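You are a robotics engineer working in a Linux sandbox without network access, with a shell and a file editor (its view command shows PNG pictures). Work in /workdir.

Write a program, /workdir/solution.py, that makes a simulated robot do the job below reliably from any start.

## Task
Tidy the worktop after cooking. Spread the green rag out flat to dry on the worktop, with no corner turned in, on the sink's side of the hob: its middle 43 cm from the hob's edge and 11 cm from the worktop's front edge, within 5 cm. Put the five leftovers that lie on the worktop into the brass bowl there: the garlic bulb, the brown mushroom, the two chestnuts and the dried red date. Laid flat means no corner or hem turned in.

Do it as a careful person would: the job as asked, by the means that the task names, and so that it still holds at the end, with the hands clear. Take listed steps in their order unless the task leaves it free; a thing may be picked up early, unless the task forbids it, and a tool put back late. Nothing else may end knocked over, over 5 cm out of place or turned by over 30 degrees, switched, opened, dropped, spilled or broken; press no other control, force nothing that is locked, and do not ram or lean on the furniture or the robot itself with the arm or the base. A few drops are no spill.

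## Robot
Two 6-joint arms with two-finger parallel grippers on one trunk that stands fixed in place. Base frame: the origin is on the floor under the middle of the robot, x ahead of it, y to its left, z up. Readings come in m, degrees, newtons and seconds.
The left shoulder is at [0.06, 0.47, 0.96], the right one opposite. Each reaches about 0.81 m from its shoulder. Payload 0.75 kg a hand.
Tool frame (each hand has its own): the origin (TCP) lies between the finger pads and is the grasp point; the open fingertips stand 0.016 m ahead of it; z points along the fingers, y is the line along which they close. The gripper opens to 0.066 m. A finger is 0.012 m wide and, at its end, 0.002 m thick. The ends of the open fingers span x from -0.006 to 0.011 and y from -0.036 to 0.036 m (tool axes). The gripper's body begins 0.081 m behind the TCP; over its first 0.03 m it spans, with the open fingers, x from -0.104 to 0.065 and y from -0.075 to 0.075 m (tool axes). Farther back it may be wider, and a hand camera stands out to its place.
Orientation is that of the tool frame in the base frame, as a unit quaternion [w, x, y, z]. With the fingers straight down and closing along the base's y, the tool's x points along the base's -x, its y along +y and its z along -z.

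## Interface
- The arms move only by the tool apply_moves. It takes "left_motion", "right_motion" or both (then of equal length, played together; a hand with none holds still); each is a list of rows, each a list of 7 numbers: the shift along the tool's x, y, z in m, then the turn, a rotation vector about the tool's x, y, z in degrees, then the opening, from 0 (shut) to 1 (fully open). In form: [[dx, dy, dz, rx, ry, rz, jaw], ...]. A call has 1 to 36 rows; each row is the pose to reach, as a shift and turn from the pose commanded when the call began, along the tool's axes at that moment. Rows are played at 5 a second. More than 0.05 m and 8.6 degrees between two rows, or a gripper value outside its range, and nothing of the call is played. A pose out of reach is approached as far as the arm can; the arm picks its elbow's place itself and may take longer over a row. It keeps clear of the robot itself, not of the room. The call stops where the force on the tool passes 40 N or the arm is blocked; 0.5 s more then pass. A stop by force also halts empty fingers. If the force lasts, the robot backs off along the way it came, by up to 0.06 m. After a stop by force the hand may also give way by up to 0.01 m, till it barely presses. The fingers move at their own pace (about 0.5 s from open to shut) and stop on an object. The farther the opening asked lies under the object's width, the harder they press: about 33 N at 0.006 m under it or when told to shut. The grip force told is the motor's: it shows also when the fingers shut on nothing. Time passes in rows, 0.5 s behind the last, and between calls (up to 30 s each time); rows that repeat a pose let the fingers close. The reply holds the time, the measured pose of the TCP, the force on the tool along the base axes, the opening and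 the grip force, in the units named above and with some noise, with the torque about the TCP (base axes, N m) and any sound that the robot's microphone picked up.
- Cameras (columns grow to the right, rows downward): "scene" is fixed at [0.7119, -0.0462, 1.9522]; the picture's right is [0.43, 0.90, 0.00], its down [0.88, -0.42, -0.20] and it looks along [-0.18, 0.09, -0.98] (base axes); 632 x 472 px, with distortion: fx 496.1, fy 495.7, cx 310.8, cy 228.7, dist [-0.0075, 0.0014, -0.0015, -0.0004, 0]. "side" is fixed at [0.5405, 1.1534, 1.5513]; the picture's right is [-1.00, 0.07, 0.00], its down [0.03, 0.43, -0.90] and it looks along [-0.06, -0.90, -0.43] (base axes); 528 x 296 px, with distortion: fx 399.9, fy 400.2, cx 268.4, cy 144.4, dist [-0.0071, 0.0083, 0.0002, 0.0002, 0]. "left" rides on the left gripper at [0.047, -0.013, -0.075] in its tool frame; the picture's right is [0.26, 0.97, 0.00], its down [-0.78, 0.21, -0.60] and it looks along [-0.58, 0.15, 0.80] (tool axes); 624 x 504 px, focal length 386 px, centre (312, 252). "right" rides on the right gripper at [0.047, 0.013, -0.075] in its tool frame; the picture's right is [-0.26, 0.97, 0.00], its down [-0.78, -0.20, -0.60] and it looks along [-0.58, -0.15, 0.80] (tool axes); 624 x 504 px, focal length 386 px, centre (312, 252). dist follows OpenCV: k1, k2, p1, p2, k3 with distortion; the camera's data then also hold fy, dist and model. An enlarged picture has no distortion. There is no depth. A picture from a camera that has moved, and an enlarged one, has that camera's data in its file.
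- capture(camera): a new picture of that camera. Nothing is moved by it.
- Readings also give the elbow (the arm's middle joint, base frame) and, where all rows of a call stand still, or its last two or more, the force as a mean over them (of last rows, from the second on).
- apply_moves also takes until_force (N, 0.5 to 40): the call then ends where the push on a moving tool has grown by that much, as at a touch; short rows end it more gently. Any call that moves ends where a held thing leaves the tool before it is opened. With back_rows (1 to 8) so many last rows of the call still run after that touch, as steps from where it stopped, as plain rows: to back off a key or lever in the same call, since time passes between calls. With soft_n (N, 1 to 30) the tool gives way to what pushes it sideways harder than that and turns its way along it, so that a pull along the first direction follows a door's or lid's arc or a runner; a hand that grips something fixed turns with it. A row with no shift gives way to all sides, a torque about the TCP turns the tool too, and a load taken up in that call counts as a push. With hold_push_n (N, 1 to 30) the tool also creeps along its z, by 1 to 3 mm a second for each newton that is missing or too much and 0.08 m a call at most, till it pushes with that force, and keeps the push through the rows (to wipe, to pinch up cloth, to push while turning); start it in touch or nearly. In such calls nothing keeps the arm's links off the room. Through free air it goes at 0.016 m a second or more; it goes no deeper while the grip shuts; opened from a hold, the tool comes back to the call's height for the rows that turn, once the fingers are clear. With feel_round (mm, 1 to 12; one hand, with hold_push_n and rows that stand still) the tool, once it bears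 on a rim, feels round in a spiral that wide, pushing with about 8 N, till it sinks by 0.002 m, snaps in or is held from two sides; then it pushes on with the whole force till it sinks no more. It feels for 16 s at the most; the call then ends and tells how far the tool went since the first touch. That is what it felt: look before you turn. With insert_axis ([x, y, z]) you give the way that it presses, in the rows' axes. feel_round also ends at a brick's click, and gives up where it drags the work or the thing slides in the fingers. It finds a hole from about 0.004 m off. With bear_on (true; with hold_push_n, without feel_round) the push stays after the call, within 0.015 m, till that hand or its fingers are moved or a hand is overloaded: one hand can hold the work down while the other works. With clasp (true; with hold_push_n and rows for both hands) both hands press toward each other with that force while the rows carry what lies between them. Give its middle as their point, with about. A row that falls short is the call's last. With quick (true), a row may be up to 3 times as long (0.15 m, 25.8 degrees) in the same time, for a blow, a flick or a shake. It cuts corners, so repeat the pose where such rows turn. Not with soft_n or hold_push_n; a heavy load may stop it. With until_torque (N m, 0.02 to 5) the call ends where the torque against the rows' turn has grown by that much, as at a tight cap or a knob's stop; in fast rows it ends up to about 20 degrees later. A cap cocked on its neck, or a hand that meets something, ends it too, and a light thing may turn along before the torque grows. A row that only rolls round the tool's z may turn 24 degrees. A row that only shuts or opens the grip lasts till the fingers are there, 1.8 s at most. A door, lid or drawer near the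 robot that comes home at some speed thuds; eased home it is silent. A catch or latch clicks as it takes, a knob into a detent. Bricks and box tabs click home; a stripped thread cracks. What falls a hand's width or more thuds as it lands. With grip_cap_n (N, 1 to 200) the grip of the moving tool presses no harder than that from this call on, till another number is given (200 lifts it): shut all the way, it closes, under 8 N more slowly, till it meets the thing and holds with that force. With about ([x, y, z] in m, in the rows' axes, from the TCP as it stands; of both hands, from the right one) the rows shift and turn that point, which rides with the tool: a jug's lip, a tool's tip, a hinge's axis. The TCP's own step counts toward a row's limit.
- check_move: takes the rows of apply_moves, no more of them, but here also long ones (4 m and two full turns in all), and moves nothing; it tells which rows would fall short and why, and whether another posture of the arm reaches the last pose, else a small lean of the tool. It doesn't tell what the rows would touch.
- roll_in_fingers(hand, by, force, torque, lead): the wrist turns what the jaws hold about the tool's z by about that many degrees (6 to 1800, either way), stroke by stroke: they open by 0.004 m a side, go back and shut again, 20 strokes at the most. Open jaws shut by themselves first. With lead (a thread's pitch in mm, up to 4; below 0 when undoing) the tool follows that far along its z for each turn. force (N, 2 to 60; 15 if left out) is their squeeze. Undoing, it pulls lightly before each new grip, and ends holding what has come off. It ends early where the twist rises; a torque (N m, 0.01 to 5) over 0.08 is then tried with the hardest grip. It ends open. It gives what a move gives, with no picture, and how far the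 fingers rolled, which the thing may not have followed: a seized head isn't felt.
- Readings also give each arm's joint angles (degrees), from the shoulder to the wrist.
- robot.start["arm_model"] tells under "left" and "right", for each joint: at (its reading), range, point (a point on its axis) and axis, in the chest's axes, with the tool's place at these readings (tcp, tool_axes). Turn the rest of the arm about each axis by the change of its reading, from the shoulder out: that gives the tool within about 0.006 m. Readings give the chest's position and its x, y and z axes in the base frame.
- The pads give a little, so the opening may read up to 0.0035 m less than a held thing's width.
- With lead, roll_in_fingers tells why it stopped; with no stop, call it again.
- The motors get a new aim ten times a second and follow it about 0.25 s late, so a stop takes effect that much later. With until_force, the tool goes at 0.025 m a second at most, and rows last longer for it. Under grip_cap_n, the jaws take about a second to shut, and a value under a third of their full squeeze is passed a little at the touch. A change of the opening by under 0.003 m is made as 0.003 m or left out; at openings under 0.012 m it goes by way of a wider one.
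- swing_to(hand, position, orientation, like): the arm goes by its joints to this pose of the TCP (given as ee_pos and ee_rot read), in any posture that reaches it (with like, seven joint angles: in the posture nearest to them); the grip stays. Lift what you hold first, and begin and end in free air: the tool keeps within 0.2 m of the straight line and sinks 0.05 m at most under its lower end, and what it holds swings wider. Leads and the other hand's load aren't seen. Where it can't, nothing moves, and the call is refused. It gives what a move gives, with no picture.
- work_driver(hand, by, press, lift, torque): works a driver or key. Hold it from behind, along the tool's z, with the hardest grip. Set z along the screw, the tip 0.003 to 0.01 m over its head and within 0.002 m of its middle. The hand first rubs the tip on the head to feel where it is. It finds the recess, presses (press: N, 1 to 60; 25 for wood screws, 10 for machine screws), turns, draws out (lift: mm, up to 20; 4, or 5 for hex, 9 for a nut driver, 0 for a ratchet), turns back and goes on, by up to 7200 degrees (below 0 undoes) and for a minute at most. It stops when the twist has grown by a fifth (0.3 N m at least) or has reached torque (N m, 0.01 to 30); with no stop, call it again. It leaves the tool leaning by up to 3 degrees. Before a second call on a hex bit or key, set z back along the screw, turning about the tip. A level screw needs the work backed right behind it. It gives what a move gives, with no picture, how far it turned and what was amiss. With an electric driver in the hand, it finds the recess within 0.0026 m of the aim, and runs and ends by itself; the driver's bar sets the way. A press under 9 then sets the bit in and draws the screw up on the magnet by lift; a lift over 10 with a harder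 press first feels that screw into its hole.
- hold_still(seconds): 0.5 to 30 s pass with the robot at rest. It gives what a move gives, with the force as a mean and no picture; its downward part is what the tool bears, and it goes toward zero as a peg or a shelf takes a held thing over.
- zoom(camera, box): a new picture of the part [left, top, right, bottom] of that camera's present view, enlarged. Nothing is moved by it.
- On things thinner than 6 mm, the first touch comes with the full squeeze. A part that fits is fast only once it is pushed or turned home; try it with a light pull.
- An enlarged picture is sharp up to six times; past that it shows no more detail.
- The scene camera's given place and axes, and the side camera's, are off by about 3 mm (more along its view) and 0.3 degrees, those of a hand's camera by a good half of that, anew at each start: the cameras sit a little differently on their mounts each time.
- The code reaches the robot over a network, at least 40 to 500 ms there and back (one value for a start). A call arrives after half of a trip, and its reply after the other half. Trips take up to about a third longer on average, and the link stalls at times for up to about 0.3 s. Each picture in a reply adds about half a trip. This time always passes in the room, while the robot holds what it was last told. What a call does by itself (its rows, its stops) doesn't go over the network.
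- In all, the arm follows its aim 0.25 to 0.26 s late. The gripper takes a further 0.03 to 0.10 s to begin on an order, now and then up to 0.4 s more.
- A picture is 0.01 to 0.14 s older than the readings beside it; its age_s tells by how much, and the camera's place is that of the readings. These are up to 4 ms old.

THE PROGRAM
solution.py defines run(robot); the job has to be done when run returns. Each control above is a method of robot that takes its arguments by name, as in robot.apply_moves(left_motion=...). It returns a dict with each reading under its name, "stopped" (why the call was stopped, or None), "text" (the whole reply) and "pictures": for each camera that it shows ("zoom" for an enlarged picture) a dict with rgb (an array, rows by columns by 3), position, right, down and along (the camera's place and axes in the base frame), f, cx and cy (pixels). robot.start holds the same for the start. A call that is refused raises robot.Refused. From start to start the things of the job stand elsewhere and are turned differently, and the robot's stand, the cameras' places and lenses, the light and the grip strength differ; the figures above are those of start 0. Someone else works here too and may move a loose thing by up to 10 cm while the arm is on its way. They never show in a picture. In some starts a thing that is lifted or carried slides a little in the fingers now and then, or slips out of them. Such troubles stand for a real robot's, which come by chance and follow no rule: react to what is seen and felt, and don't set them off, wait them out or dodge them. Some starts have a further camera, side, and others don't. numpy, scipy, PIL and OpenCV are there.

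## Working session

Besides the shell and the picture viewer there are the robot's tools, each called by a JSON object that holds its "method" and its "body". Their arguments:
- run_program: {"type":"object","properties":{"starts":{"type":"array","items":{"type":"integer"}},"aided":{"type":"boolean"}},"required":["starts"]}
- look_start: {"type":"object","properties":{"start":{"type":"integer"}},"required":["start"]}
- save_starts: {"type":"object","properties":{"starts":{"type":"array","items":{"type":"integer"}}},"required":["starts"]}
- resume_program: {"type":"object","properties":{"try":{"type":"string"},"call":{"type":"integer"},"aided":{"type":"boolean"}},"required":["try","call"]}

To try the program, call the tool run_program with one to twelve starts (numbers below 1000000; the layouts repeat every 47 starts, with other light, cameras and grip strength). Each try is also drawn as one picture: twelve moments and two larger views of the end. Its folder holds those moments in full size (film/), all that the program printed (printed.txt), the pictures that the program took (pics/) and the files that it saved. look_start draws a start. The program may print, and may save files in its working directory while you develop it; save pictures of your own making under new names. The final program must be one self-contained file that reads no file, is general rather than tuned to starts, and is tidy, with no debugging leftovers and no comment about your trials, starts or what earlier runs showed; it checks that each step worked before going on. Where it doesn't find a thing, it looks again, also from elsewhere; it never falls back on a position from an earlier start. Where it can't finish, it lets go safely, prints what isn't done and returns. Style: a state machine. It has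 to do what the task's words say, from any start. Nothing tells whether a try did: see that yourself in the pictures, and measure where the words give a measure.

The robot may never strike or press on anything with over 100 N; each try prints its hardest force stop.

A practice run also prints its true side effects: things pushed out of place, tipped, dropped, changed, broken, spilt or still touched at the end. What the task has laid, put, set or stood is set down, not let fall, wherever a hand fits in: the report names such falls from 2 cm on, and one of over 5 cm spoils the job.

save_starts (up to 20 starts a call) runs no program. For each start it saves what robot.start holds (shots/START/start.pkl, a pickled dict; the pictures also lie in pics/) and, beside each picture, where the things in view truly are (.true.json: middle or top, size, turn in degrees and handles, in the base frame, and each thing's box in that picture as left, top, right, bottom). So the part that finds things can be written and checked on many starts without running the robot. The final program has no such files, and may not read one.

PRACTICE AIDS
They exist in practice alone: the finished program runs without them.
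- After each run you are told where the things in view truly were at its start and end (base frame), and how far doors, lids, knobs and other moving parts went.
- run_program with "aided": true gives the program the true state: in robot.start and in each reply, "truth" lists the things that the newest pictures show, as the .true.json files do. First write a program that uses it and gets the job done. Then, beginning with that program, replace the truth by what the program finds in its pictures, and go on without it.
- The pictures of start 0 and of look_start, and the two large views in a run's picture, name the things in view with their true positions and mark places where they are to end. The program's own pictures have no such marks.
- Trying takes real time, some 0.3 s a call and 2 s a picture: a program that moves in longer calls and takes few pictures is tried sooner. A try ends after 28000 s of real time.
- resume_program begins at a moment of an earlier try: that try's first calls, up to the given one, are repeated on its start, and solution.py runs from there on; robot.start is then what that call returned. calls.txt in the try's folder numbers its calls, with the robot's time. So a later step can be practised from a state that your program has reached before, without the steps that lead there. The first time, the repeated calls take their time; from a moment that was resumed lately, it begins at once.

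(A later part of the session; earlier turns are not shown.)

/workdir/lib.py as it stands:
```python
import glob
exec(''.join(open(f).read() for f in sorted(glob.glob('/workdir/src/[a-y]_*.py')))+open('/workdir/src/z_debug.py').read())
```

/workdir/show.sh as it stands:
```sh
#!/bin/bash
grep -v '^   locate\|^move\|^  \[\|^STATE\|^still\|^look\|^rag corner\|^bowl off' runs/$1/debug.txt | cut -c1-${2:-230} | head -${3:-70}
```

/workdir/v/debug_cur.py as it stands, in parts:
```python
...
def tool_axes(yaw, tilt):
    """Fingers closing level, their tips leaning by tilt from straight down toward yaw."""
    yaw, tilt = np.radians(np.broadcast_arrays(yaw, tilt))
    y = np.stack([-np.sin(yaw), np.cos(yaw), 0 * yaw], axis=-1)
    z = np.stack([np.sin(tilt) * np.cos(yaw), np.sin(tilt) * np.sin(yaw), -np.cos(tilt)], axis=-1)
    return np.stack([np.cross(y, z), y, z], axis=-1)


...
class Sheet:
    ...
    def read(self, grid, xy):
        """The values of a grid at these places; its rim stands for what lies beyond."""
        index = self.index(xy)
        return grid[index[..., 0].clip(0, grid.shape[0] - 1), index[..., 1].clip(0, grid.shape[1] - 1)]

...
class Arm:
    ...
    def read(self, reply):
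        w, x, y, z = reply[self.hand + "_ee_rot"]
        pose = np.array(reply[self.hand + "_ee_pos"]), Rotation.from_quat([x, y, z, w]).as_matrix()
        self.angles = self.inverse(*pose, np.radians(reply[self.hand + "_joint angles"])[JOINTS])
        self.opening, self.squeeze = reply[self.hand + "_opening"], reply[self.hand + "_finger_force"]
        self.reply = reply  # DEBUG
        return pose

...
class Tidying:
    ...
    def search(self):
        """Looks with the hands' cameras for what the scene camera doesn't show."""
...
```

{"method": "run_program", "body": {"starts": [614,617,620,623,626,629,632,635,638,641,644,647]}}

```text
start 614: the program ran to its end; ended at 239 s after 154 calls; force stops 0; side effects: none; picture: runs/057_start614/film.png
truly, at the start (base frame, m): green rag middle [0.56, 0.299, 0.881], its own corners [[0.495, 0.359, 0.881], [0.528, 0.216, 0.881], [0.625, 0.239, 0.881], [0.591, 0.381, 0.881]], 100% lying open; worktop top [0.64, -0.1, 0.88], turned -90.0 degrees; dried jujube middle [0.485, -0.275, 0.888], turned -90.0 degrees; brass bowl middle [0.515, -0.114, 0.908], turned -90.0 degrees; garlic bulb middle [0.583, -0.234, 0.898], turned 153.0 degrees; shiitake mushroom middle [0.605, 0.024, 0.897], turned 68.0 degrees; chestnut middle [0.485, 0.075, 0.89], turned -90.0 degrees; chestnut middle [0.485, 0.13, 0.89], turned -90.0 degrees
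truly, at the end (base frame, m): green rag middle [0.583, 0.093, 0.881], its own corners [[0.531, 0.165, 0.881], [0.536, 0.017, 0.881], [0.635, 0.021, 0.881], [0.629, 0.167, 0.881]], 100% lying open; worktop top [0.64, -0.1, 0.88], turned -90.0 degrees; dried jujube middle [0.498, -0.101, 0.892], turned -41.0 degrees; brass bowl middle [0.515, -0.114, 0.908], turned -90.0 degrees; garlic bulb middle [0.492, -0.124, 0.91], turned 157.0 degrees; shiitake mushroom middle [0.525, -0.095, 0.916], turned 97.0 degrees; chestnut middle [0.52, -0.126, 0.894], turned -112.0 degrees; chestnut middle [0.542, -0.119, 0.894], turned -52.0 degrees
truly, parts that move: top kitchen drawer slides from 0 (shut) to 400 (open) mm: 0 at the start, 0 to 0 on the way, 0 at the end; middle kitchen drawer slides from 0 (shut) to 400 (open) mm: 0 at the start, 0 to 0 on the way, 0 at the end; tap lever turns from 0 (shut) to 55 (open) degrees: 0 at the start, 0 to 0 on the way, 0 at the end
The rag is laid out and the leftovers are in the bowl.

start 617: the program ran to its end; ended at 251 s after 155 calls; force stops 0; side effects: none; picture: runs/057_start617/film.png
truly, at the start (base frame, m): green rag middle [0.56, 0.299, 0.881], its own corners [[0.495, 0.359, 0.881], [0.528, 0.216, 0.881], [0.625, 0.24, 0.881], [0.591, 0.381, 0.881]], 100% lying open; worktop top [0.64, -0.1, 0.88], turned -90.0 degrees; dried jujube middle [0.485, -0.275, 0.888], turned -90.0 degrees; brass bowl middle [0.515, -0.114, 0.908], turned -90.0 degrees; garlic bulb middle [0.551, -0.222, 0.898], turned -65.0 degrees; shiitake mushroom middle [0.612, 0.002, 0.897], turned 52.0 degrees; chestnut middle [0.485, 0.075, 0.89], turned -90.0 degrees; chestnut middle [0.485, 0.13, 0.89], turned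 -90.0 degrees
truly, at the end (base frame, m): green rag middle [0.588, 0.088, 0.881], its own corners [[0.537, 0.161, 0.881], [0.538, 0.014, 0.881], [0.637, 0.016, 0.881], [0.635, 0.162, 0.881]], 100% lying open; worktop top [0.64, -0.1, 0.88], turned -90.0 degrees; dried jujube middle [0.515, -0.103, 0.892], turned -41.0 degrees; brass bowl middle [0.515, -0.114, 0.908], turned -90.0 degrees; garlic bulb middle [0.497, -0.13, 0.921], turned -95.0 degrees; shiitake mushroom middle [0.532, -0.1, 0.916], turned 83.0 degrees; chestnut middle [0.49, -0.119, 0.895], turned -54.0 degrees; chestnut middle [0.52, -0.132, 0.894], turned -99.0 degrees
truly, parts that move: top kitchen drawer slides from 0 (shut) to 400 (open) mm: 0 at the start, 0 to 0 on the way, 0 at the end; middle kitchen drawer slides from 0 (shut) to 400 (open) mm: 0 at the start, 0 to 0 on the way, 0 at the end; tap lever turns from 0 (shut) to 55 (open) degrees: 0 at the start, 0 to 0 on the way, 0 at the end
The rag is laid out and the leftovers are in the bowl.

start 620: the program ran to its end; ended at 240 s after 139 calls; force stops 0; side effects: none; picture: runs/057_start620/film.png
truly, at the start (base frame, m): green rag middle [0.56, 0.249, 0.881], its own corners [[0.495, 0.309, 0.881], [0.528, 0.166, 0.881], [0.625, 0.189, 0.881], [0.591, 0.331, 0.881]], 100% lying open; worktop top [0.64, -0.15, 0.88], turned -90.0 degrees; dried jujube middle [0.485, -0.325, 0.888], turned -90.0 degrees; brass bowl middle [0.515, -0.164, 0.908], turned -90.0 degrees; garlic bulb middle [0.625, -0.182, 0.898], turned -168.0 degrees; shiitake mushroom middle [0.62, -0.011, 0.897], turned 27.0 degrees; chestnut middle [0.485, 0.025, 0.89], turned -90.0 degrees; chestnut middle [0.485, 0.08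, 0.89], turned -90.0 degrees
truly, at the end (base frame, m): green rag middle [0.585, 0.044, 0.881], its own corners [[0.534, 0.116, 0.881], [0.536, -0.031, 0.881], [0.635, -0.028, 0.881], [0.632, 0.118, 0.881]], 100% lying open; worktop top [0.64, -0.15, 0.88], turned -90.0 degrees; dried jujube middle [0.517, -0.154, 0.892], turned -55.0 degrees; brass bowl middle [0.514, -0.163, 0.908], turned -90.0 degrees; garlic bulb middle [0.486, -0.177, 0.922], turned -161.0 degrees; shiitake mushroom middle [0.534, -0.163, 0.912], turned -13.0 degrees; chestnut middle [0.487, -0.159, 0.895], turned -107.0 degrees; chestnut middle [0.512, -0.18, 0.894], turned -97.0 degrees
truly, parts that move: top kitchen drawer slides from 0 (shut) to 400 (open) mm: 0 at the start, 0 to 0 on the way, 0 at the end; middle kitchen drawer slides from 0 (shut) to 400 (open) mm: 0 at the start, 0 to 0 on the way, 0 at the end; tap lever turns from 0 (shut) to 55 (open) degrees: 0 at the start, 0 to 0 on the way, 0 at the end
The rag is laid out and the leftovers are in the bowl.

start 623: the program ran to its end; ended at 248 s after 135 calls; force stops 0; side effects: none; picture: runs/057_start623/film.png
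truly, at the start (base frame, m): green rag middle [0.56, 0.199, 0.881], its own corners [[0.495, 0.259, 0.881], [0.528, 0.116, 0.881], [0.625, 0.139, 0.881], [0.591, 0.281, 0.881]], 100% lying open; worktop top [0.64, -0.2, 0.88], turned -90.0 degrees; dried jujube middle [0.485, -0.375, 0.888], turned -90.0 degrees; brass bowl middle [0.515, -0.214, 0.908], turned -90.0 degrees; garlic bulb middle [0.548, -0.341, 0.898], turned 174.0 degrees; shiitake mushroom middle [0.603, -0.038, 0.897], turned -95.0 degrees; chestnut middle [0.485, -0.025, 0.89], turned -90.0 degrees; chestnut middle [0.485, 0.03, 0.89], turned -90.0 degrees
truly, at the end (base frame, m): green rag middle [0.582, -0.004, 0.881], its own corners [[0.517, 0.056, 0.881], [0.551, -0.087, 0.881], [0.648, -0.063, 0.881], [0.612, 0.078, 0.881]], 100% lying open; worktop top [0.64, -0.2, 0.88], turned -90.0 degrees; dried jujube middle [0.51, -0.198, 0.892], turned -80.0 degrees; brass bowl middle [0.515, -0.214, 0.908], turned -90.0 degrees; garlic bulb middle [0.495, -0.227, 0.92], turned -101.0 degrees; shiitake mushroom middle [0.529, -0.196, 0.918], turned -133.0 degrees; chestnut middle [0.505, -0.225, 0.894], turned -70.0 degrees; chestnut middle [0.528, -0.23, 0.897], turned -153.0 degrees
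truly, parts that move: top kitchen drawer slides from 0 (shut) to 400 (open) mm: 0 at the start, 0 to 0 on the way, 0 at the end; tap lever turns from 0 (shut) to 55 (open) degrees: 0 at the start, 0 to 0 on the way, 0 at the end
The rag is laid out and the leftovers are in the bowl.

start 626: the program ran to its end; ended at 210 s after 137 calls; force stops 0; side effects: none; picture: runs/057_start626/film.png
truly, at the start (base frame, m): green rag middle [0.56, 0.249, 0.881], its own corners [[0.495, 0.309, 0.881], [0.528, 0.166, 0.881], [0.625, 0.189, 0.881], [0.591, 0.331, 0.881]], 100% lying open; worktop top [0.64, -0.15, 0.88], turned -90.0 degrees; dried jujube middle [0.485, -0.325, 0.888], turned -90.0 degrees; brass bowl middle [0.515, -0.164, 0.908], turned -90.0 degrees; garlic bulb middle [0.615, -0.289, 0.898], turned 93.0 degrees; shiitake mushroom middle [0.577, -0.026, 0.897], turned 171.0 degrees; chestnut middle [0.485, 0.025, 0.89], turned -90.0 degrees; chestnut middle [0.485, 0.08, 0.89], turned -90.0 degrees
truly, at the end (base frame, m): green rag middle [0.585, 0.044, 0.881], its own corners [[0.535, 0.117, 0.881], [0.536, -0.031, 0.881], [0.635, -0.028, 0.881], [0.633, 0.118, 0.881]], 100% lying open; worktop top [0.64, -0.15, 0.88], turned -90.0 degrees; dried jujube middle [0.514, -0.159, 0.892], turned -37.0 degrees; brass bowl middle [0.515, -0.164, 0.908], turned -90.0 degrees; garlic bulb middle [0.495, -0.186, 0.911], turned 179.0 degrees; shiitake mushroom middle [0.525, -0.146, 0.915], turned -141.0 degrees; chestnut middle [0.494, -0.154, 0.9], turned -90.0 degrees; chestnut middle [0.528, -0.179, 0.894], turned -101.0 degrees
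truly, parts that move: top kitchen drawer slides from 0 (shut) to 400 (open) mm: 0 at the start, 0 to 0 on the way, 0 at the end; tap lever turns from 0 (shut) to 55 (open) degrees: 0 at the start, 0 to 0 on the way, 0 at the end
The rag is laid out and the leftovers are in the bowl.

start 629: the program ran to its end; ended at 261 s after 136 calls; force stops 0; side effects: chestnut was let fall 2 cm into its place; picture: runs/057_start629/film.png
truly, at the start (base frame, m): green rag middle [0.56, 0.349, 0.881], its own corners [[0.495, 0.409, 0.881], [0.528, 0.266, 0.881], [0.625, 0.289, 0.881], [0.591, 0.431, 0.881]], 100% lying open; worktop top [0.64, -0.05, 0.88], turned -90.0 degrees; dried jujube middle [0.485, -0.225, 0.888], turned -90.0 degrees; brass bowl middle [0.515, -0.064, 0.908], turned -90.0 degrees; garlic bulb middle [0.552, -0.174, 0.898], turned 69.0 degrees; shiitake mushroom middle [0.614, 0.125, 0.897], turned -141.0 degrees; chestnut middle [0.485, 0.125, 0.89], turned -90.0 degrees; chestnut middle [0.485, 0.18, 0.89], turned -90.0 degrees
truly, at the end (base frame, m): green rag middle [0.584, 0.147, 0.881], its own corners [[0.53, 0.218, 0.881], [0.539, 0.07, 0.881], [0.637, 0.076, 0.881], [0.627, 0.223, 0.881]], 100% lying open; worktop top [0.64, -0.05, 0.88], turned -90.0 degrees; dried jujube middle [0.514, -0.045, 0.892], turned -53.0 degrees; brass bowl middle [0.515, -0.064, 0.908], turned -90.0 degrees; garlic bulb middle [0.501, -0.08, 0.916], turned 24.0 degrees; shiitake mushroom middle [0.531, -0.048, 0.915], turned -116.0 degrees; chestnut middle [0.526, -0.072, 0.894], turned -110.0 degrees; chestnut middle [0.496, -0.059, 0.9], turned -49.0 degrees
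truly, parts that move: top kitchen drawer slides from 0 (shut) to 400 (open) mm: 0 at the start, 0 to 0 on the way, 0 at the end; tap lever turns from 0 (shut) to 55 (open) degrees: 0 at the start, 0 to 0 on the way, 0 at the end
The rag is laid out and the leftovers are in the bowl.

start 632: the program ran to its end; ended at 294 s after 184 calls; force stops 1, the hardest at 47 N; side effects: chestnut was let fall 2 cm into its place; picture: runs/057_start632/film.png
truly, at the start (base frame, m): green rag middle [0.56, 0.349, 0.881], its own corners [[0.495, 0.409, 0.881], [0.528, 0.266, 0.881], [0.625, 0.289, 0.881], [0.591, 0.431, 0.881]], 100% lying open; worktop top [0.64, -0.05, 0.88], turned -90.0 degrees; dried jujube middle [0.485, -0.225, 0.888], turned -90.0 degrees; brass bowl middle [0.515, -0.064, 0.908], turned -90.0 degrees; garlic bulb middle [0.571, -0.205, 0.898], turned -171.0 degrees; shiitake mushroom middle [0.551, 0.117, 0.897], turned -33.0 degrees; chestnut middle [0.485, 0.125, 0.89], turned -90.0 degrees; chestnut middle [0.485, 0.18, 0.89], turned -90.0 degrees
truly, at the end (base frame, m): green rag middle [0.586, 0.144, 0.881], its own corners [[0.536, 0.218, 0.881], [0.537, 0.07, 0.881], [0.636, 0.072, 0.881], [0.634, 0.217, 0.881]], 100% lying open; worktop top [0.64, -0.05, 0.88], turned -90.0 degrees; dried jujube middle [0.51, -0.043, 0.892], turned -76.0 degrees; brass bowl middle [0.515, -0.064, 0.908], turned -90.0 degrees; garlic bulb middle [0.489, -0.077, 0.915], turned 147.0 degrees; shiitake mushroom middle [0.531, -0.048, 0.915], turned -10.0 degrees; chestnut middle [0.517, -0.084, 0.895], turned -21.0 degrees; chestnut middle [0.516, -0.064, 0.9], turned -62.0 degrees
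truly, parts that move: top kitchen drawer slides from 0 (shut) to 400 (open) mm: 0 at the start, 0 to 0 on the way, 0 at the end; tap lever turns from 0 (shut) to 55 (open) degrees: 0 at the start, 0 to 0 on the way, 0 at the end
Stopped in carry: stopped in row 3 (left hand): the force on the tool passed its limit at 47 N (the readings are from after the stop); the commanded pose is now the measured one
The rag is laid out and the leftovers are in the bowl.

start 635: the program ran to its end; ended at 221 s after 151 calls; force stops 0; side effects: chestnut was let fall 2 cm into its place; picture: runs/057_start635/film.png
truly, at the start (base frame, m): green rag middle [0.56, 0.249, 0.881], its own corners [[0.495, 0.309, 0.881], [0.528, 0.166, 0.881], [0.625, 0.19, 0.881], [0.591, 0.331, 0.881]], 100% lying open; worktop top [0.64, -0.15, 0.88], turned -90.0 degrees; dried jujube middle [0.485, -0.325, 0.888], turned -90.0 degrees; brass bowl middle [0.515, -0.164, 0.908], turned -90.0 degrees; garlic bulb middle [0.596, -0.281, 0.898], turned 16.0 degrees; shiitake mushroom middle [0.555, -0.034, 0.897], turned 25.0 degrees; chestnut middle [0.485, 0.025, 0.89], turned -90.0 degrees; chestnut middle [0.485, 0.08, 0.89], turned -90.0 degrees
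truly, at the end (base frame, m): green rag middle [0.591, 0.036, 0.881], its own corners [[0.539, 0.109, 0.881], [0.544, -0.04, 0.881], [0.643, -0.035, 0.881], [0.637, 0.111, 0.881]], 100% lying open; worktop top [0.64, -0.15, 0.88], turned -90.0 degrees; brass bowl middle [0.517, -0.163, 0.908], turned -88.0 degrees; garlic bulb middle [0.549, -0.169, 0.924], turned -14.0 degrees; shiitake mushroom middle [0.503, -0.15, 0.912], turned -33.0 degrees; chestnut middle [0.523, -0.185, 0.893], turned -95.0 degrees; chestnut middle [0.537, -0.154, 0.895], turned -109.0 degrees
truly, parts that move: top kitchen drawer slides from 0 (shut) to 400 (open) mm: 0 at the start, 0 to 0 on the way, 0 at the end; tap lever turns from 0 (shut) to 55 (open) degrees: 0 at the start, 0 to 0 on the way, 0 at the end
The fingers don't get down round the chestnut.
The rag is laid out and the leftovers are in the bowl.

start 638: the program ran to its end; ended at 272 s after 137 calls; force stops 0; side effects: none; picture: runs/057_start638/film.png
truly, at the start (base frame, m): green rag middle [0.56, 0.249, 0.881], its own corners [[0.495, 0.309, 0.881], [0.528, 0.166, 0.881], [0.625, 0.19, 0.881], [0.591, 0.331, 0.881]], 100% lying open; worktop top [0.64, -0.15, 0.88], turned -90.0 degrees; dried jujube middle [0.485, -0.325, 0.888], turned -90.0 degrees; brass bowl middle [0.515, -0.164, 0.908], turned -90.0 degrees; garlic bulb middle [0.629, -0.271, 0.898], turned 56.0 degrees; shiitake mushroom middle [0.565, -0.025, 0.897], turned -139.0 degrees; chestnut middle [0.485, 0.025, 0.89], turned -90.0 degrees; chestnut middle [0.485, 0.08, 0.89], turned -90.0 degrees
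truly, at the end (base frame, m): green rag middle [0.588, 0.034, 0.881], its own corners [[0.538, 0.108, 0.881], [0.539, -0.041, 0.881], [0.638, -0.039, 0.881], [0.637, 0.107, 0.881]], 100% lying open; worktop top [0.64, -0.15, 0.88], turned -90.0 degrees; dried jujube middle [0.495, -0.159, 0.892], turned -46.0 degrees; brass bowl middle [0.515, -0.164, 0.908], turned -90.0 degrees; garlic bulb middle [0.503, -0.178, 0.907], turned 98.0 degrees; shiitake mushroom middle [0.536, -0.146, 0.925], turned -112.0 degrees; chestnut middle [0.534, -0.159, 0.894], turned -130.0 degrees; chestnut middle [0.515, -0.134, 0.897], turned 113.0 degrees
truly, parts that move: top kitchen drawer slides from 0 (shut) to 400 (open) mm: 0 at the start, 0 to 0 on the way, 0 at the end; tap lever turns from 0 (shut) to 55 (open) degrees: 0 at the start, 0 to 0 on the way, 0 at the end
The rag is laid out and the leftovers are in the bowl.

start 641: the program ran to its end; ended at 261 s after 155 calls; force stops 0; side effects: chestnut was let fall 2 cm into its place; picture: runs/057_start641/film.png
truly, at the start (base frame, m): green rag middle [0.61, 0.299, 0.881], its own corners [[0.545, 0.359, 0.881], [0.578, 0.216, 0.881], [0.675, 0.239, 0.881], [0.641, 0.381, 0.881]], 100% lying open; worktop top [0.69, -0.1, 0.88], turned -90.0 degrees; dried jujube middle [0.535, -0.275, 0.888], turned -90.0 degrees; brass bowl middle [0.565, -0.114, 0.908], turned -90.0 degrees; garlic bulb middle [0.678, -0.262, 0.898], turned 42.0 degrees; shiitake mushroom middle [0.558, 0.013, 0.897], turned 175.0 degrees; chestnut middle [0.535, 0.075, 0.89], turned -90.0 degrees; chestnut middle [0.535, 0.13, 0.89], turned -90.0 degrees
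truly, at the end (base frame, m): green rag middle [0.637, 0.093, 0.881], its own corners [[0.584, 0.164, 0.881], [0.59, 0.017, 0.881], [0.689, 0.022, 0.881], [0.682, 0.168, 0.881]], 100% lying open; worktop top [0.69, -0.1, 0.88], turned -90.0 degrees; dried jujube middle [0.576, -0.098, 0.892], turned -72.0 degrees; brass bowl middle [0.565, -0.114, 0.908], turned -90.0 degrees; garlic bulb middle [0.552, -0.131, 0.918], turned 47.0 degrees; shiitake mushroom middle [0.581, -0.098, 0.917], turned -149.0 degrees; chestnut middle [0.55, -0.118, 0.894], turned -98.0 degrees; chestnut middle [0.583, -0.12, 0.894], turned -46.0 degrees
truly, parts that move: top kitchen drawer slides from 0 (shut) to 400 (open) mm: 0 at the start, 0 to 0 on the way, 0 at the end; tap lever turns from 0 (shut) to 55 (open) degrees: 0 at the start, 0 to 0 on the way, 0 at the end
The rag is laid out and the leftovers are in the bowl.

start 644: the program ran to its end; ended at 244 s after 149 calls; force stops 0; side effects: none; picture: runs/057_start644/film.png
truly, at the start (base frame, m): green rag middle [0.56, 0.199, 0.881], its own corners [[0.495, 0.259, 0.881], [0.528, 0.116, 0.881], [0.625, 0.139, 0.881], [0.591, 0.281, 0.881]], 100% lying open; worktop top [0.64, -0.2, 0.88], turned -90.0 degrees; dried jujube middle [0.485, -0.375, 0.888], turned -90.0 degrees; brass bowl middle [0.515, -0.214, 0.908], turned -90.0 degrees; garlic bulb middle [0.532, -0.323, 0.898], turned 81.0 degrees; shiitake mushroom middle [0.598, -0.071, 0.897], turned 5.0 degrees; chestnut middle [0.485, -0.025, 0.89], turned -90.0 degrees; chestnut middle [0.485, 0.03, 0.89], turned -90.0 degrees
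truly, at the end (base frame, m): green rag middle [0.583, -0.011, 0.881], its own corners [[0.532, 0.061, 0.881], [0.534, -0.085, 0.881], [0.632, -0.082, 0.881], [0.63, 0.064, 0.881]], 100% lying open; worktop top [0.64, -0.2, 0.88], turned -90.0 degrees; dried jujube middle [0.53, -0.23, 0.893], turned -56.0 degrees; brass bowl middle [0.515, -0.214, 0.908], turned -90.0 degrees; garlic bulb middle [0.487, -0.207, 0.917], turned 121.0 degrees; shiitake mushroom middle [0.534, -0.212, 0.913], turned -2.0 degrees; chestnut middle [0.499, -0.236, 0.896], turned -21.0 degrees; chestnut middle [0.504, -0.204, 0.894], turned -81.0 degrees
truly, parts that move: top kitchen drawer slides from 0 (shut) to 400 (open) mm: 0 at the start, 0 to 0 on the way, 0 at the end; tap lever turns from 0 (shut) to 55 (open) degrees: 0 at the start, 0 to 0 on the way, 0 at the end
The rag is laid out and the leftovers are in the bowl.

start 647: the program ran to its end; ended at 324 s after 157 calls; force stops 0; side effects: chestnut was let fall 2 cm into its place; picture: runs/057_start647/film.png
truly, at the start (base frame, m): green rag middle [0.61, 0.299, 0.881], its own corners [[0.545, 0.359, 0.881], [0.578, 0.216, 0.881], [0.675, 0.239, 0.881], [0.641, 0.381, 0.881]], 100% lying open; worktop top [0.69, -0.1, 0.88], turned -90.0 degrees; dried jujube middle [0.535, -0.275, 0.888], turned -90.0 degrees; brass bowl middle [0.565, -0.114, 0.908], turned -90.0 degrees; garlic bulb middle [0.616, -0.277, 0.898], turned 155.0 degrees; shiitake mushroom middle [0.574, 0.002, 0.897], turned 108.0 degrees; chestnut middle [0.535, 0.075, 0.89], turned -90.0 degrees; chestnut middle [0.535, 0.13, 0.89], turned -90.0 degrees
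truly, at the end (base frame, m): green rag middle [0.635, 0.092, 0.881], its own corners [[0.582, 0.163, 0.881], [0.59, 0.016, 0.881], [0.689, 0.022, 0.881], [0.68, 0.167, 0.881]], 100% lying open; worktop top [0.69, -0.1, 0.88], turned -90.0 degrees; dried jujube middle [0.572, -0.095, 0.892], turned -88.0 degrees; brass bowl middle [0.566, -0.113, 0.908], turned -91.0 degrees; garlic bulb middle [0.539, -0.123, 0.917], turned 164.0 degrees; shiitake mushroom middle [0.577, -0.121, 0.907], turned 157.0 degrees; chestnut middle [0.549, -0.108, 0.894], turned -98.0 degrees; chestnut middle [0.585, -0.085, 0.906], turned -24.0 degrees
truly, parts that move: top kitchen drawer slides from 0 (shut) to 400 (open) mm: 0 at the start, 0 to 0 on the way, 0 at the end; tap lever turns from 0 (shut) to 55 (open) degrees: 0 at the start, 0 to 0 on the way, 0 at the end
The rag is laid out and the leftovers are in the bowl.
```

```bash
cd /workdir && grep -B14 -A14 '^STOPPED' runs/057_start632/debug.txt | grep -v '^   locate\|^  \[\|^bowl off' | cut -c1-250; echo ======; grep -B12 -A3 'STATE recover' runs/057_start635/debug.txt | grep -v '^   locate\|^  \[\|^bowl off' | cut -c1-250; ./show.sh 057_start635 250 100 | grep 'PLAN\|SURVEY\|settle' | cut -c1-250 | sed 's/rag (array.*bowl/bowl/' | head -30
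```

```text
look left [0.4924 0.1766 0.9699] surprise mm [0.5 2.9 0. ] deg [ 0.2 -0.   0.1]
still there chestnut 60 hidden 15 absent 0
move left 8 t 190.1 miss mm [-0.1 -0.2 -0.1] ways [ 1  1  1 -1 -1  1] travel [  0.2   2.    8.2  -0.1 -10.    0.4] excess [-0.05  0.2  -0.16 -0.01  0.18 -0.27] J3 64.0 minJ5 80.0 F [3.3, -2.0, 5.1] jaw 0.0536 0.1
move left 4 t 191.7 miss mm [ 0.3 -0.1  2.3] ways [ 1  1  1 -1 -1 -1] travel [ 0.1  0.7  1.1 -0.4 -1.7  0. ] excess [-0.15  0.27  0.14  0.35 -0.16 -0.21] J3 65.0 minJ5 78.0 F [3.5, -2.9, 10.9] jaw 0.0533 0.0
settle miss [ 0.3 -0.1  2.2] 1
grip left 0.0 t 197.7 jaw 0.0449 6.3
STATE carry
STOPPED stopped in row 3 (left hand): the force on the tool passed its limit at 47 N (the readings are from after the stop); the commanded pose is now the measured one | TEXT t: 199.1 ; left_ee_pos: [0.502, 0.1618, 0.9001] ; left_ee_rot: [0.012, 0.45
STATE recover
grip left 0.0563 t 201.2 jaw 0.0567 0.0
STATE withdraw
move left 8 t 203.4 miss mm [-8.1  7.2  3.2] ways [ 1 -1 -1 -1  1  1] travel [-0.1 -2.8 -8.9 -0.1 13.4 -0.4] excess [-0.08  1.29 -1.75  0.77 -1.32  0.49] J3 52.0 minJ5 81.0 F [1.3, -0.1, -7.8] jaw 0.0567 0.0
move left 12 t 206.4 miss mm [-3.   9.8  6.5] ways [ 1 -1  1  1  1  1] travel [ 14.2 -49.6  47.4   0.3   3.6  36.3] excess [ 0.61  0.06  1.16  0.22 -3.8   1.15] J3 99.0 minJ5 87.0 F [7.6, -8.8, 4.3] jaw 0.0567 0.1
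STATE survey
SURVEY 7 rag (array([0.112, 0.431]), array([0.1  , 0.147], dtype=float32)) bowl [ 0.521 -0.061] [('mushroom', 0.503, 0.071), ('chestnut', 0.489, 0.182), ('garlic', 0.579, -0.199)] in: []
look left [0.2467 0.26   1.0859] surprise mm [1.  0.1 0. ] deg [-0.  -0.1 -0. ]
STATE decide
======
look right [0.4684 0.0111 0.9683] surprise mm [1.1 0.5 1.1] deg [ 0.2 -0.3  0.1]
still there chestnut 52 hidden 11 absent 0
move right 8 t 102.5 miss mm [0.2 1.7 2.3] ways [ 1  1 -1  1 -1 -1] travel [ 0.4  7.1 -2.1  0.4 -4.6 -0.4] excess [-0.15  0.27  0.14  0.39  0.15 -0.5 ] J3 59.0 minJ5 43.0 F [-14.8, -18.6, 0.2] jaw 0.0539 0.1
move right 5 t 104.0 miss mm [0.3 3.5 9.9] ways [-1  1 -1  1 -1 -1] travel [ 0.1  1.1 -0.5  0.5 -1.4 -1.2] excess [-0.16  0.78  0.66  0.23  0.16  0.17] J3 58.0 minJ5 42.0 F [-14.4, -14.2, 4.1] jaw 0.0539 0.1
move right 4 t 105.4 miss mm [0.9 3.7 9.6] ways [-1  1  1  1 -1  1] travel [-0.   0.1  0.  -0.  -0.2  0.4] excess [-0.1   0.47  0.51  0.27  0.4   0.26] J3 58.0 minJ5 42.0 F [10.5, 12.9, 9.9] jaw 0.0539 0.0
move right 4 t 106.8 miss mm [0.9 3.7 9.5] ways [-1  1  1  1  1  1] travel [-0.1 -0.   0.1  0.4 -0.1 -0.4] excess [-0.02  0.5   0.41 -0.16  0.31  0.61] J3 59.0 minJ5 41.0 F [3.7, 4.3, 6.6] jaw 0.0539 0.0
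settle miss [1.  3.5 9.7] 3
STATE recover
STATE withdraw
move right 9 t 109.1 miss mm [ 0.4 -0.4  2. ] ways [-1 -1 -1 -1  1  1] travel [-0.2 -5.  -3.7 -0.8  8.7  1. ] excess [ 0.06  0.11  0.32 -0.04 -0.38  0.04] J3 55.0 minJ5 42.0 F [-1.7, -1.5, -8.2] jaw 0.0539 0.0
move right 14 t 112.5 miss mm [-0.8 -1.9 -2.8] ways [-1 -1  1  1  1  1] travel [  0.6 -50.7  43.9  -6.2  43.6  29.6] excess [ 0.08  0.47 -1.02  0.08  0.65 -0.05] J3 99.0 minJ5 52.0 F [8.6, 10.7, 5.0] jaw 0.0539 0.0
SURVEY 0 bowl [ 0.51  -0.162] [('date', 0.481, -0.324), ('mushroom', 0.55, -0.033), ('chestnut', 0.479, 0.082), ('chestnut', 0.479, 0.026), ('garlic', 0.592, -0.282)] in: []
PLAN mushroom right worktop at [ 0.548 -0.032  0.9  ] yaw -6 tilt 48 width 0.053 open 0.066 cost 5.4 14.4 release [ 0.533 -0.335  0.901] tilt 48.0
settle miss [-0.8  3.7  2.7] 2
settle miss [1.7 2.  4.1] 1
SURVEY 1 bowl [ 0.511 -0.162] [('date', 0.481, -0.324), ('mushroom', 0.535, -0.334), ('chestnut', 0.479, 0.082), ('chestnut', 0.479, 0.026), ('garlic', 0.593, -0.282)] in: []
PLAN slide left [0.544 0.232 0.902] [0.564 0.026 0.902] tilt 36.0
SURVEY 2 bowl [ 0.511 -0.162] [('date', 0.481, -0.324), ('mushroom', 0.535, -0.334), ('chestnut', 0.479, 0.082), ('chestnut', 0.479, 0.026), ('garlic', 0.593, -0.282)] in: []
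PLAN date right bowl at [ 0.485 -0.323  0.896] yaw 1 tilt 0 width 0.022 open 0.045 cost 1.1 2.7 release [ 0.513 -0.16   0.907] tilt 8.0
settle miss [-0.2  1.4  0.8] 1
settle miss [-1.   0.2  0.2] 1
SURVEY 3 bowl [ 0.51  -0.162] [('mushroom', 0.535, -0.334), ('chestnut', 0.479, 0.082), ('chestnut', 0.479, 0.026), ('garlic', 0.593, -0.282)] in: []
PLAN chestnut right bowl at [0.48  0.029 0.898] yaw 56 tilt 36 width 0.03 open 0.054 cost 2.0 5.4 release [ 0.506 -0.168  0.925] tilt 16.0
settle miss [1.  3.5 9.7] 3
SURVEY 4 bowl [ 0.51  -0.162] [('mushroom', 0.535, -0.334), ('chestnut', 0.479, 0.082), ('chestnut', 0.498, 0.002), ('garlic', 0.592, -0.282)] in: []
PLAN chestnut right bowl at [0.498 0.005 0.898] yaw 53 tilt 32 width 0.031 open 0.054 cost 1.8 5.0 release [ 0.52  -0.175  0.924] tilt 24.0
settle miss [-0.5  1.5  0.8] 2
settle miss [-0.6 -0.1  1.5] 1
SURVEY 5 bowl [ 0.51  -0.162] [('mushroom', 0.535, -0.334), ('chestnut', 0.479, 0.082), ('garlic', 0.593, -0.282)] in: []
PLAN chestnut right bowl at [0.478 0.083 0.897] yaw 47 tilt 48 width 0.03 open 0.054 cost 2.7 6.6 release [ 0.535 -0.16   0.923] tilt 40.0
settle miss [-1.   0.1 -0.2] 1
settle miss [0.6 0.2 1.2] 1
SURVEY 6 bowl [ 0.51  -0.162] [('mushroom', 0.535, -0.334), ('garlic', 0.592, -0.282)] in: []
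PLAN mushroom right bowl at [ 0.537 -0.332  0.896] yaw 46 tilt 0 width 0.052 open 0.066 cost 0.8 5.8 release [ 0.529 -0.149  0.931] tilt 16.0
settle miss [1.4 0.4 0.8] 1
settle miss [-0.9  1.1  0.2] 1
SURVEY 7 bowl [ 0.51  -0.162] [('garlic', 0.593, -0.282)] in: ['mushroom']
PLAN garlic right bowl at [ 0.591 -0.28   0.898] yaw -17 tilt 12 width 0.052 open 0.066 cost 1.1 5.8 release [ 0.532 -0.171  0.932] tilt 32.0
settle miss [-0.7 -0.5  0.5] 1
settle miss [0.5 1.6 0.5] 1
SURVEY 8 bowl [ 0.513 -0.161] [] in: ['mushroom', 'garlic']
```

```bash
cd /workdir && ./show.sh 057_start632 250 100 | grep 'PLAN\|SURVEY\|settle\|grip\|STOP' | cut -c1-220 | sed 's/rag (array.*bowl/bowl/' | head -60; grep 'STOPPED' runs/057_start632/debug.txt | cut -c140-700;  python3 -c "
import cv2,numpy as np,glob
ims=[cv2.imread(f'runs/057_start632/survey0{i}.jpg')[130:300,230:640] for i in (4,5,6,7,8,9)]
ims=[cv2.resize(i,None,fx=1.25,fy=1.25,interpolation=cv2.INTER_CUBIC) for i in ims]
cv2.imwrite('v/a.png',np.vstack([np.hstack(ims[:3]),np.hstack(ims[3:])]))"
```

```text
SURVEY 0 bowl [ 0.521 -0.061] [('date', 0.491, -0.221), ('mushroom', 0.556, 0.119), ('chestnut', 0.489, 0.182), ('chestnut', 0.489, 0.127), ('garlic', 0.5
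PLAN mushroom left worktop at [0.557 0.118 0.901] yaw -47 tilt 20 width 0.051 open 0.066 cost 1.5 16.1 release [0.505 0.068 0.902] tilt 20.0
settle miss [-1.  -0.5  0.2] 1
grip left 0.0 t 22.7 jaw 0.0475 6.0
settle miss [-0.8  1.3 -0.9] 1
grip left 0.0605 t 30.6 jaw 0.0603 0.1
SURVEY 1 bowl [ 0.521 -0.061] [('date', 0.491, -0.221), ('mushroom', 0.503, 0.071), ('chestnut', 0.489, 0.182), ('chestnut', 0.489, 0.127), ('garlic', 0.5
PLAN slide left [0.568 0.321 0.902] [0.586 0.116 0.902] tilt 28.0
SURVEY 2 bowl [ 0.521 -0.061] [('date', 0.491, -0.221), ('mushroom', 0.503, 0.071), ('chestnut', 0.489, 0.182), ('chestnut', 0.489, 0.127), ('garlic', 0.5
PLAN date right bowl at [ 0.495 -0.221  0.896] yaw 0 tilt 0 width 0.021 open 0.045 cost 1.1 4.0 release [ 0.521 -0.061  0.915] tilt 24.0
settle miss [-0.2  0.6  0.6] 1
grip right 0.0 t 74.7 jaw 0.0193 9.0
settle miss [-0.7 -0.4 -2.6] 1
grip right 0.032299999999999995 t 84.5 jaw 0.0321 0.0
SURVEY 3 bowl [ 0.521 -0.061] [('mushroom', 0.503, 0.071), ('chestnut', 0.489, 0.182), ('chestnut', 0.489, 0.127), ('garlic', 0.579, -0.199)] in: []
PLAN chestnut left bowl at [0.492 0.123 0.897] yaw -87 tilt 8 width 0.028 open 0.051 cost 1.1 12.3 release [ 0.527 -0.068  0.933] tilt 48.0
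settle miss [0.1 0.6 2.3] 1
grip left 0.0 t 106.2 jaw 0.0315 6.0
settle miss [-0.7 -0.   0.7] 1
grip left 0.0445 t 116.1 jaw 0.0443 0.0
SURVEY 4 bowl [ 0.521 -0.061] [('mushroom', 0.503, 0.071), ('chestnut', 0.489, 0.182), ('garlic', 0.579, -0.199)] in: []
PLAN chestnut left bowl at [0.493 0.175 0.897] yaw -52 tilt 0 width 0.03 open 0.054 cost 1.0 12.3 release [ 0.526 -0.072  0.935] tilt 48.0
settle miss [ 0.5 -0.3  2.4] 1
grip left 0.0 t 138.9 jaw 0.0462 8.5
grip left 0.012 t 145.6 jaw 0.012 0.1
SURVEY 5 bowl [ 0.521 -0.061] [('mushroom', 0.503, 0.071), ('chestnut', 0.489, 0.182), ('garlic', 0.579, -0.199)] in: []
PLAN chestnut left bowl at [0.493 0.175 0.897] yaw -52 tilt 0 width 0.03 open 0.054 cost 1.0 12.3 release [ 0.526 -0.072  0.935] tilt 48.0
settle miss [ 0.1 -0.3  2.4] 1
grip left 0.0 t 168.2 jaw 0.0449 7.7
grip left 0.012 t 175.0 jaw 0.012 0.0
SURVEY 6 bowl [ 0.521 -0.061] [('mushroom', 0.503, 0.071), ('chestnut', 0.489, 0.182), ('garlic', 0.579, -0.199)] in: []
PLAN chestnut left bowl at [0.493 0.175 0.897] yaw -52 tilt 0 width 0.03 open 0.054 cost 1.0 12.3 release [ 0.526 -0.072  0.935] tilt 48.0
settle miss [ 0.3 -0.1  2.2] 1
grip left 0.0 t 197.7 jaw 0.0449 6.3
STOPPED stopped in row 3 (left hand): the force on the tool passed its limit at 47 N (the readings are from after the stop); the commanded pose is now the measured one | TEXT t: 199.1 ; left_ee_pos: [0.502, 0.1618, 0.900
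grip left 0.0563 t 201.2 jaw 0.0567 0.0
SURVEY 7 bowl [ 0.521 -0.061] [('mushroom', 0.503, 0.071), ('chestnut', 0.489, 0.182), ('garlic', 0.579, -0.199)] in: []
PLAN chestnut left bowl at [0.493 0.175 0.897] yaw -52 tilt 0 width 0.03 open 0.054 cost 1.0 14.2 release [ 0.519 -0.061  0.938] tilt 48.0
settle miss [ 1.5 -1.4  4.2] 2
grip left 0.0 t 221.5 jaw 0.0294 7.0
settle miss [-0.5 -1.5  4.7] 1
grip left 0.04239999999999999 t 231.5 jaw 0.0422 0.1
SURVEY 8 bowl [ 0.521 -0.061] [('mushroom', 0.503, 0.071), ('garlic', 0.579, -0.199)] in: []
PLAN mushroom right bowl at [0.499 0.069 0.9  ] yaw 21 tilt 50 width 0.053 open 0.066 cost 4.4 9.4 release [ 0.537 -0.049  0.93 ] tilt 32.0
settle miss [-0.9  0.6  0.7] 1
grip right 0.0 t 253.3 jaw 0.0481 6.4
settle miss [-0.1  1.3  2.1] 1
grip right 0.0611 t 261.8 jaw 0.0609 0.0
SURVEY 9 bowl [ 0.521 -0.061] [('garlic', 0.579, -0.199)] in: ['mushroom']
PLAN garlic right bowl at [ 0.58  -0.197  0.898] yaw 46 tilt 12 width 0.049 open 0.066 cost 0.7 5.5 release [ 0.506 -0.07   0.939] tilt 16.0
settle miss [0.5 0.2 0.6] 1
grip right 0.0 t 279.2 jaw 0.0481 7.8
settle miss [-0.4  0.6 -1.7] 1
grip right 0.0611 t 287.8 jaw 0.0609 0.1
SURVEY 10 bowl [ 0.521 -0.061] [] in: ['mushroom', 'garlic']
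pose is now the measured one | TEXT t: 199.1 ; left_ee_pos: [0.502, 0.1618, 0.9001] ; left_ee_rot: [0.012, 0.454, 0.891, 0.007] ; left_wrist_force: [4.4, -4.3, 0.7] ; left_wrist_torque: [-0.16, -0.1, 0.04] ; left_opening: 0.0443 ; left_finger_force: 0.8 ; left_joint angles: [35.2, 40.1, 0.0, 59.7, -1.0, 79.0, -18.6] ; left_elbow: [0.255, 0.3319, 1.1509] ; right_ee_pos: [0.2406, -0.261, 1.0858] ; right_ee_rot: [0.008, -0.289, 0.957, -0.019] ; right_wrist_force: [0.4, 1.1, 1.0] ; right_wrist_torque: [-0.08, 0.09, -0.01] ; right_opening: 0.0321 ; right_finge
```

View /workdir/v/a.png

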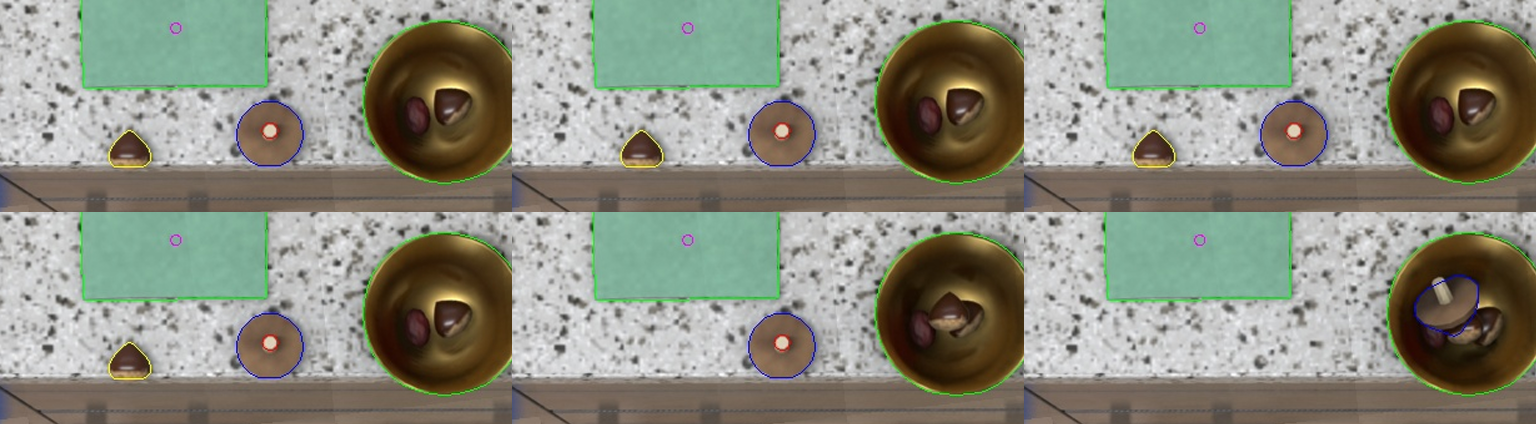

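```bash
cd /workdir && cat > t_edge.py <<'E'
exec(open('lib.py').read())
import re,glob,sys
rows=[]
for f in sorted(sum((glob.glob(f'runs/{p}*/debug.txt') for p in sys.argv[1:]),[])):
    L=open(f).read().split('\n'); front=None
    for i,l in enumerate(L):
        if l.startswith('SURVEY'):
            m=re.search(r'bowl \[(.*?)\]',l)
            if m and front is None: front=float(m[1].split()[0])-0.045
        m=re.match(r'PLAN (\w+) (\w+) \w+ at \[(.*?)\] yaw (\S+) tilt (\S+) width (\S+) open (\S+)',l)
        if m and m[1]!='slide':
            p=np.array(m[3].split(),float); ax=tool_axes(float(m[4]),float(m[5])); w,o=float(m[6]),float(m[7])
            edge=max(min((p+ax@[x,s*o/2,0.016])[0] for s in (-1,1)) for x in (-0.002,0.008))-front
            edge2=min(min((p+ax@[x,s*o/2,0.016])[0] for s in (-1,1)) for x in (-0.002,0.008))-front
            for k in L[i+1:i+40]:
                if k.startswith('settle'): z=float(k.split('[')[1].split(']')[0].split()[2])
                if k.startswith('SURVEY'): break
                if k.startswith('grip') and k.split()[2]=='0.0':
                    rows.append((f[5:17],m[1],m[2],m[4],m[5],round(edge*1000),round(edge2*1000),z,round(1000*(float(k.split()[6])-w),1),float(k.split()[6]))); break
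print(len(rows))
for kind in ('date','chestnut','mushroom','garlic'):
    R=[r for r in rows if r[1]==kind and r[9]>0.004]; d=np.array([r[8] for r in R]); print(kind,len(R),np.percentile(d,[0,2,50,98,100]).round(1))
print('overhanging');
for r in sorted(rows,key=lambda r:r[5]):
    if r[5]<2 or r[8]>3: print(*r)
E
python3 t_edge.py 047 048 05 | head -70; echo; python3 t_edge.py 03 | head -24
```

```text
256
date 39 [-4.7 -4.2 -1.8  2.1  3. ]
chestnut 92 [-4.  -2.7 -0.9 14.9 16.2]
mushroom 83 [-7.5 -7.4 -4.5 -3.2 -2.8]
garlic 39 [-11.6  -9.5  -4.2  -0.8  -0.5]
overhanging
054_start613 date right 79 0 -10 -12 0.7 -1.1 0.0299
054_start640 date right 77 0 -10 -12 1.9 1.8 0.0318
054_start616 date right 79 4 -9 -11 -0.4 0.0 0.03
057_start632 chestnut left -87 8 -9 -10 2.3 3.5 0.0315
048_start486 chestnut left -88 0 -8 -9 1.8 5.4 0.0314
048_start495 chestnut left -90 32 -8 -8 4.7 10.0 0.037
054_start646 chestnut right 89 48 -8 -8 1.2 4.3 0.0313
048_start496 chestnut left -89 24 -7 -8 4.5 4.2 0.0312
057_start626 chestnut right 73 32 -7 -9 2.1 0.0 0.03
057_start641 chestnut left -84 40 -7 -8 2.7 4.0 0.031
057_start647 chestnut left -90 40 -7 -7 2.2 4.7 0.0317
054_start628 chestnut left -89 0 -4 -5 3.7 5.2 0.0312
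054_start646 chestnut right 61 54 -3 -6 1.1 0.2 0.0302
057_start632 chestnut left -52 0 -3 -9 2.4 16.2 0.0462
057_start632 chestnut left -52 0 -3 -9 2.4 14.9 0.0449
057_start632 chestnut left -52 0 -3 -9 2.2 14.9 0.0449
057_start632 chestnut left -52 0 -3 -9 4.2 -0.6 0.0294
052_start612 chestnut right 54 54 -2 -5 1.4 -4.0 0.027
057_start629 chestnut left -53 8 -2 -8 1.6 -1.5 0.0295
048_start504 garlic right 60 16 -1 -6 3.0 -3.4 0.0456
048_start515 chestnut right 55 54 -1 -4 2.7 -1.6 0.0284
054_start631 chestnut right 55 54 -1 -4 1.1 -0.8 0.0292
057_start623 chestnut right 53 24 -1 -6 1.5 -0.6 0.0284
057_start623 chestnut right 56 36 -1 -6 1.0 0.0 0.029
057_start629 chestnut left -51 8 -1 -8 1.5 -1.5 0.0295
047_start477 chestnut right 52 44 0 -4 1.2 -0.7 0.0283
047_start477 chestnut right 55 54 0 -3 0.7 0.1 0.0291
048_start499 chestnut right 52 44 0 -4 3.5 -1.7 0.0283
048_start501 chestnut right 61 54 0 -3 0.9 1.5 0.0295
048_start505 chestnut right 54 52 0 -3 0.8 -0.8 0.0292
048_start509 chestnut right 55 54 0 -3 2.6 2.4 0.0324
048_start512 chestnut left -53 24 0 -5 2.3 0.5 0.0295
054_start613 chestnut right 53 24 0 -5 1.3 -0.9 0.0291
054_start616 chestnut right 55 54 0 -3 0.6 0.2 0.0292
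054_start619 chestnut right 55 54 0 -3 2.0 -1.9 0.0291
054_start622 chestnut right 55 52 0 -4 1.9 -1.0 0.029
054_start634 chestnut left -50 20 0 -6 0.5 -0.6 0.0294
057_start614 chestnut right 54 54 0 -3 2.1 -1.2 0.0288
057_start617 chestnut right 55 54 0 -3 1.9 0.0 0.029
048_start484 chestnut right 52 44 1 -3 1.4 -1.9 0.0281
048_start504 chestnut right 47 44 1 -4 1.8 -2.1 0.0279
054_start616 chestnut right 52 44 1 -3 1.2 -0.1 0.0289
054_start625 chestnut right 52 44 1 -3 1.8 -0.6 0.0284
054_start631 chestnut right 47 44 1 -4 1.8 -1.6 0.0284
054_start640 chestnut right 52 44 1 -3 2.0 -0.5 0.0285
057_start614 chestnut right 52 44 1 -3 0.7 -0.6 0.0284
057_start620 chestnut right 50 36 1 -4 3.7 -1.5 0.0285
057_start644 chestnut right 55 36 1 -3 1.3 0.1 0.0291
048_start499 chestnut right 49 52 2 -2 3.6 12.5 0.0425

186
date 26 [-4.8 -4.6 -2.7 -0.4 -0.2]
chestnut 73 [-3.4 -2.9 -0.7 10.2 12.6]
mushroom 53 [-6.5 -6.1 -4.4 -2.6 -2.4]
garlic 30 [-10.2  -9.   -3.7  -1.2  -0.5]
overhanging
039_start491 chestnut left -88 0 -11 -11 0.6 2.3 0.0313
039_start488 chestnut left -89 0 -9 -10 0.7 5.4 0.0314
030_start347 chestnut left -89 0 -8 -9 -0.1 5.4 0.0314
030_start347 chestnut left -93 12 -8 -9 -0.1 5.4 0.0314
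030_start369 chestnut left -88 4 -8 -9 -0.0 4.3 0.0313
030_start371 chestnut left -89 24 -8 -9 0.5 5.4 0.0314
035_start2/d chestnut right 88 28 -8 -8 6.2 -3.4 0.0246
039_start500 chestnut left -89 40 -8 -8 1.3 3.3 0.0313
039_start506 chestnut left -90 24 -8 -8 0.2 5.4 0.0314
030_start350 chestnut left -82 0 -7 -8 -0.3 3.6 0.0306
035_start2/d chestnut right 67 36 -5 -8 0.9 -1.0 0.03
039_start476 chestnut right 70 40 -5 -8 1.6 -0.9 0.0301
030_start369 chestnut left -59 0 -3 -8 0.1 0.6 0.0296
039_start503 chestnut right 56 36 -3 -8 1.1 -1.2 0.0288
039_start491 chestnut left -52 0 -2 -8 -0.2 12.6 0.0426
039_start491 chestnut left -52 0 -2 -8 0.0 10.7 0.0407
039_start491 chestnut left -52 0 -2 -8 0.7 9.5 0.0395
039_start494 chestnut right 56 36 -2 -7 1.6 0.3 0.0293
```

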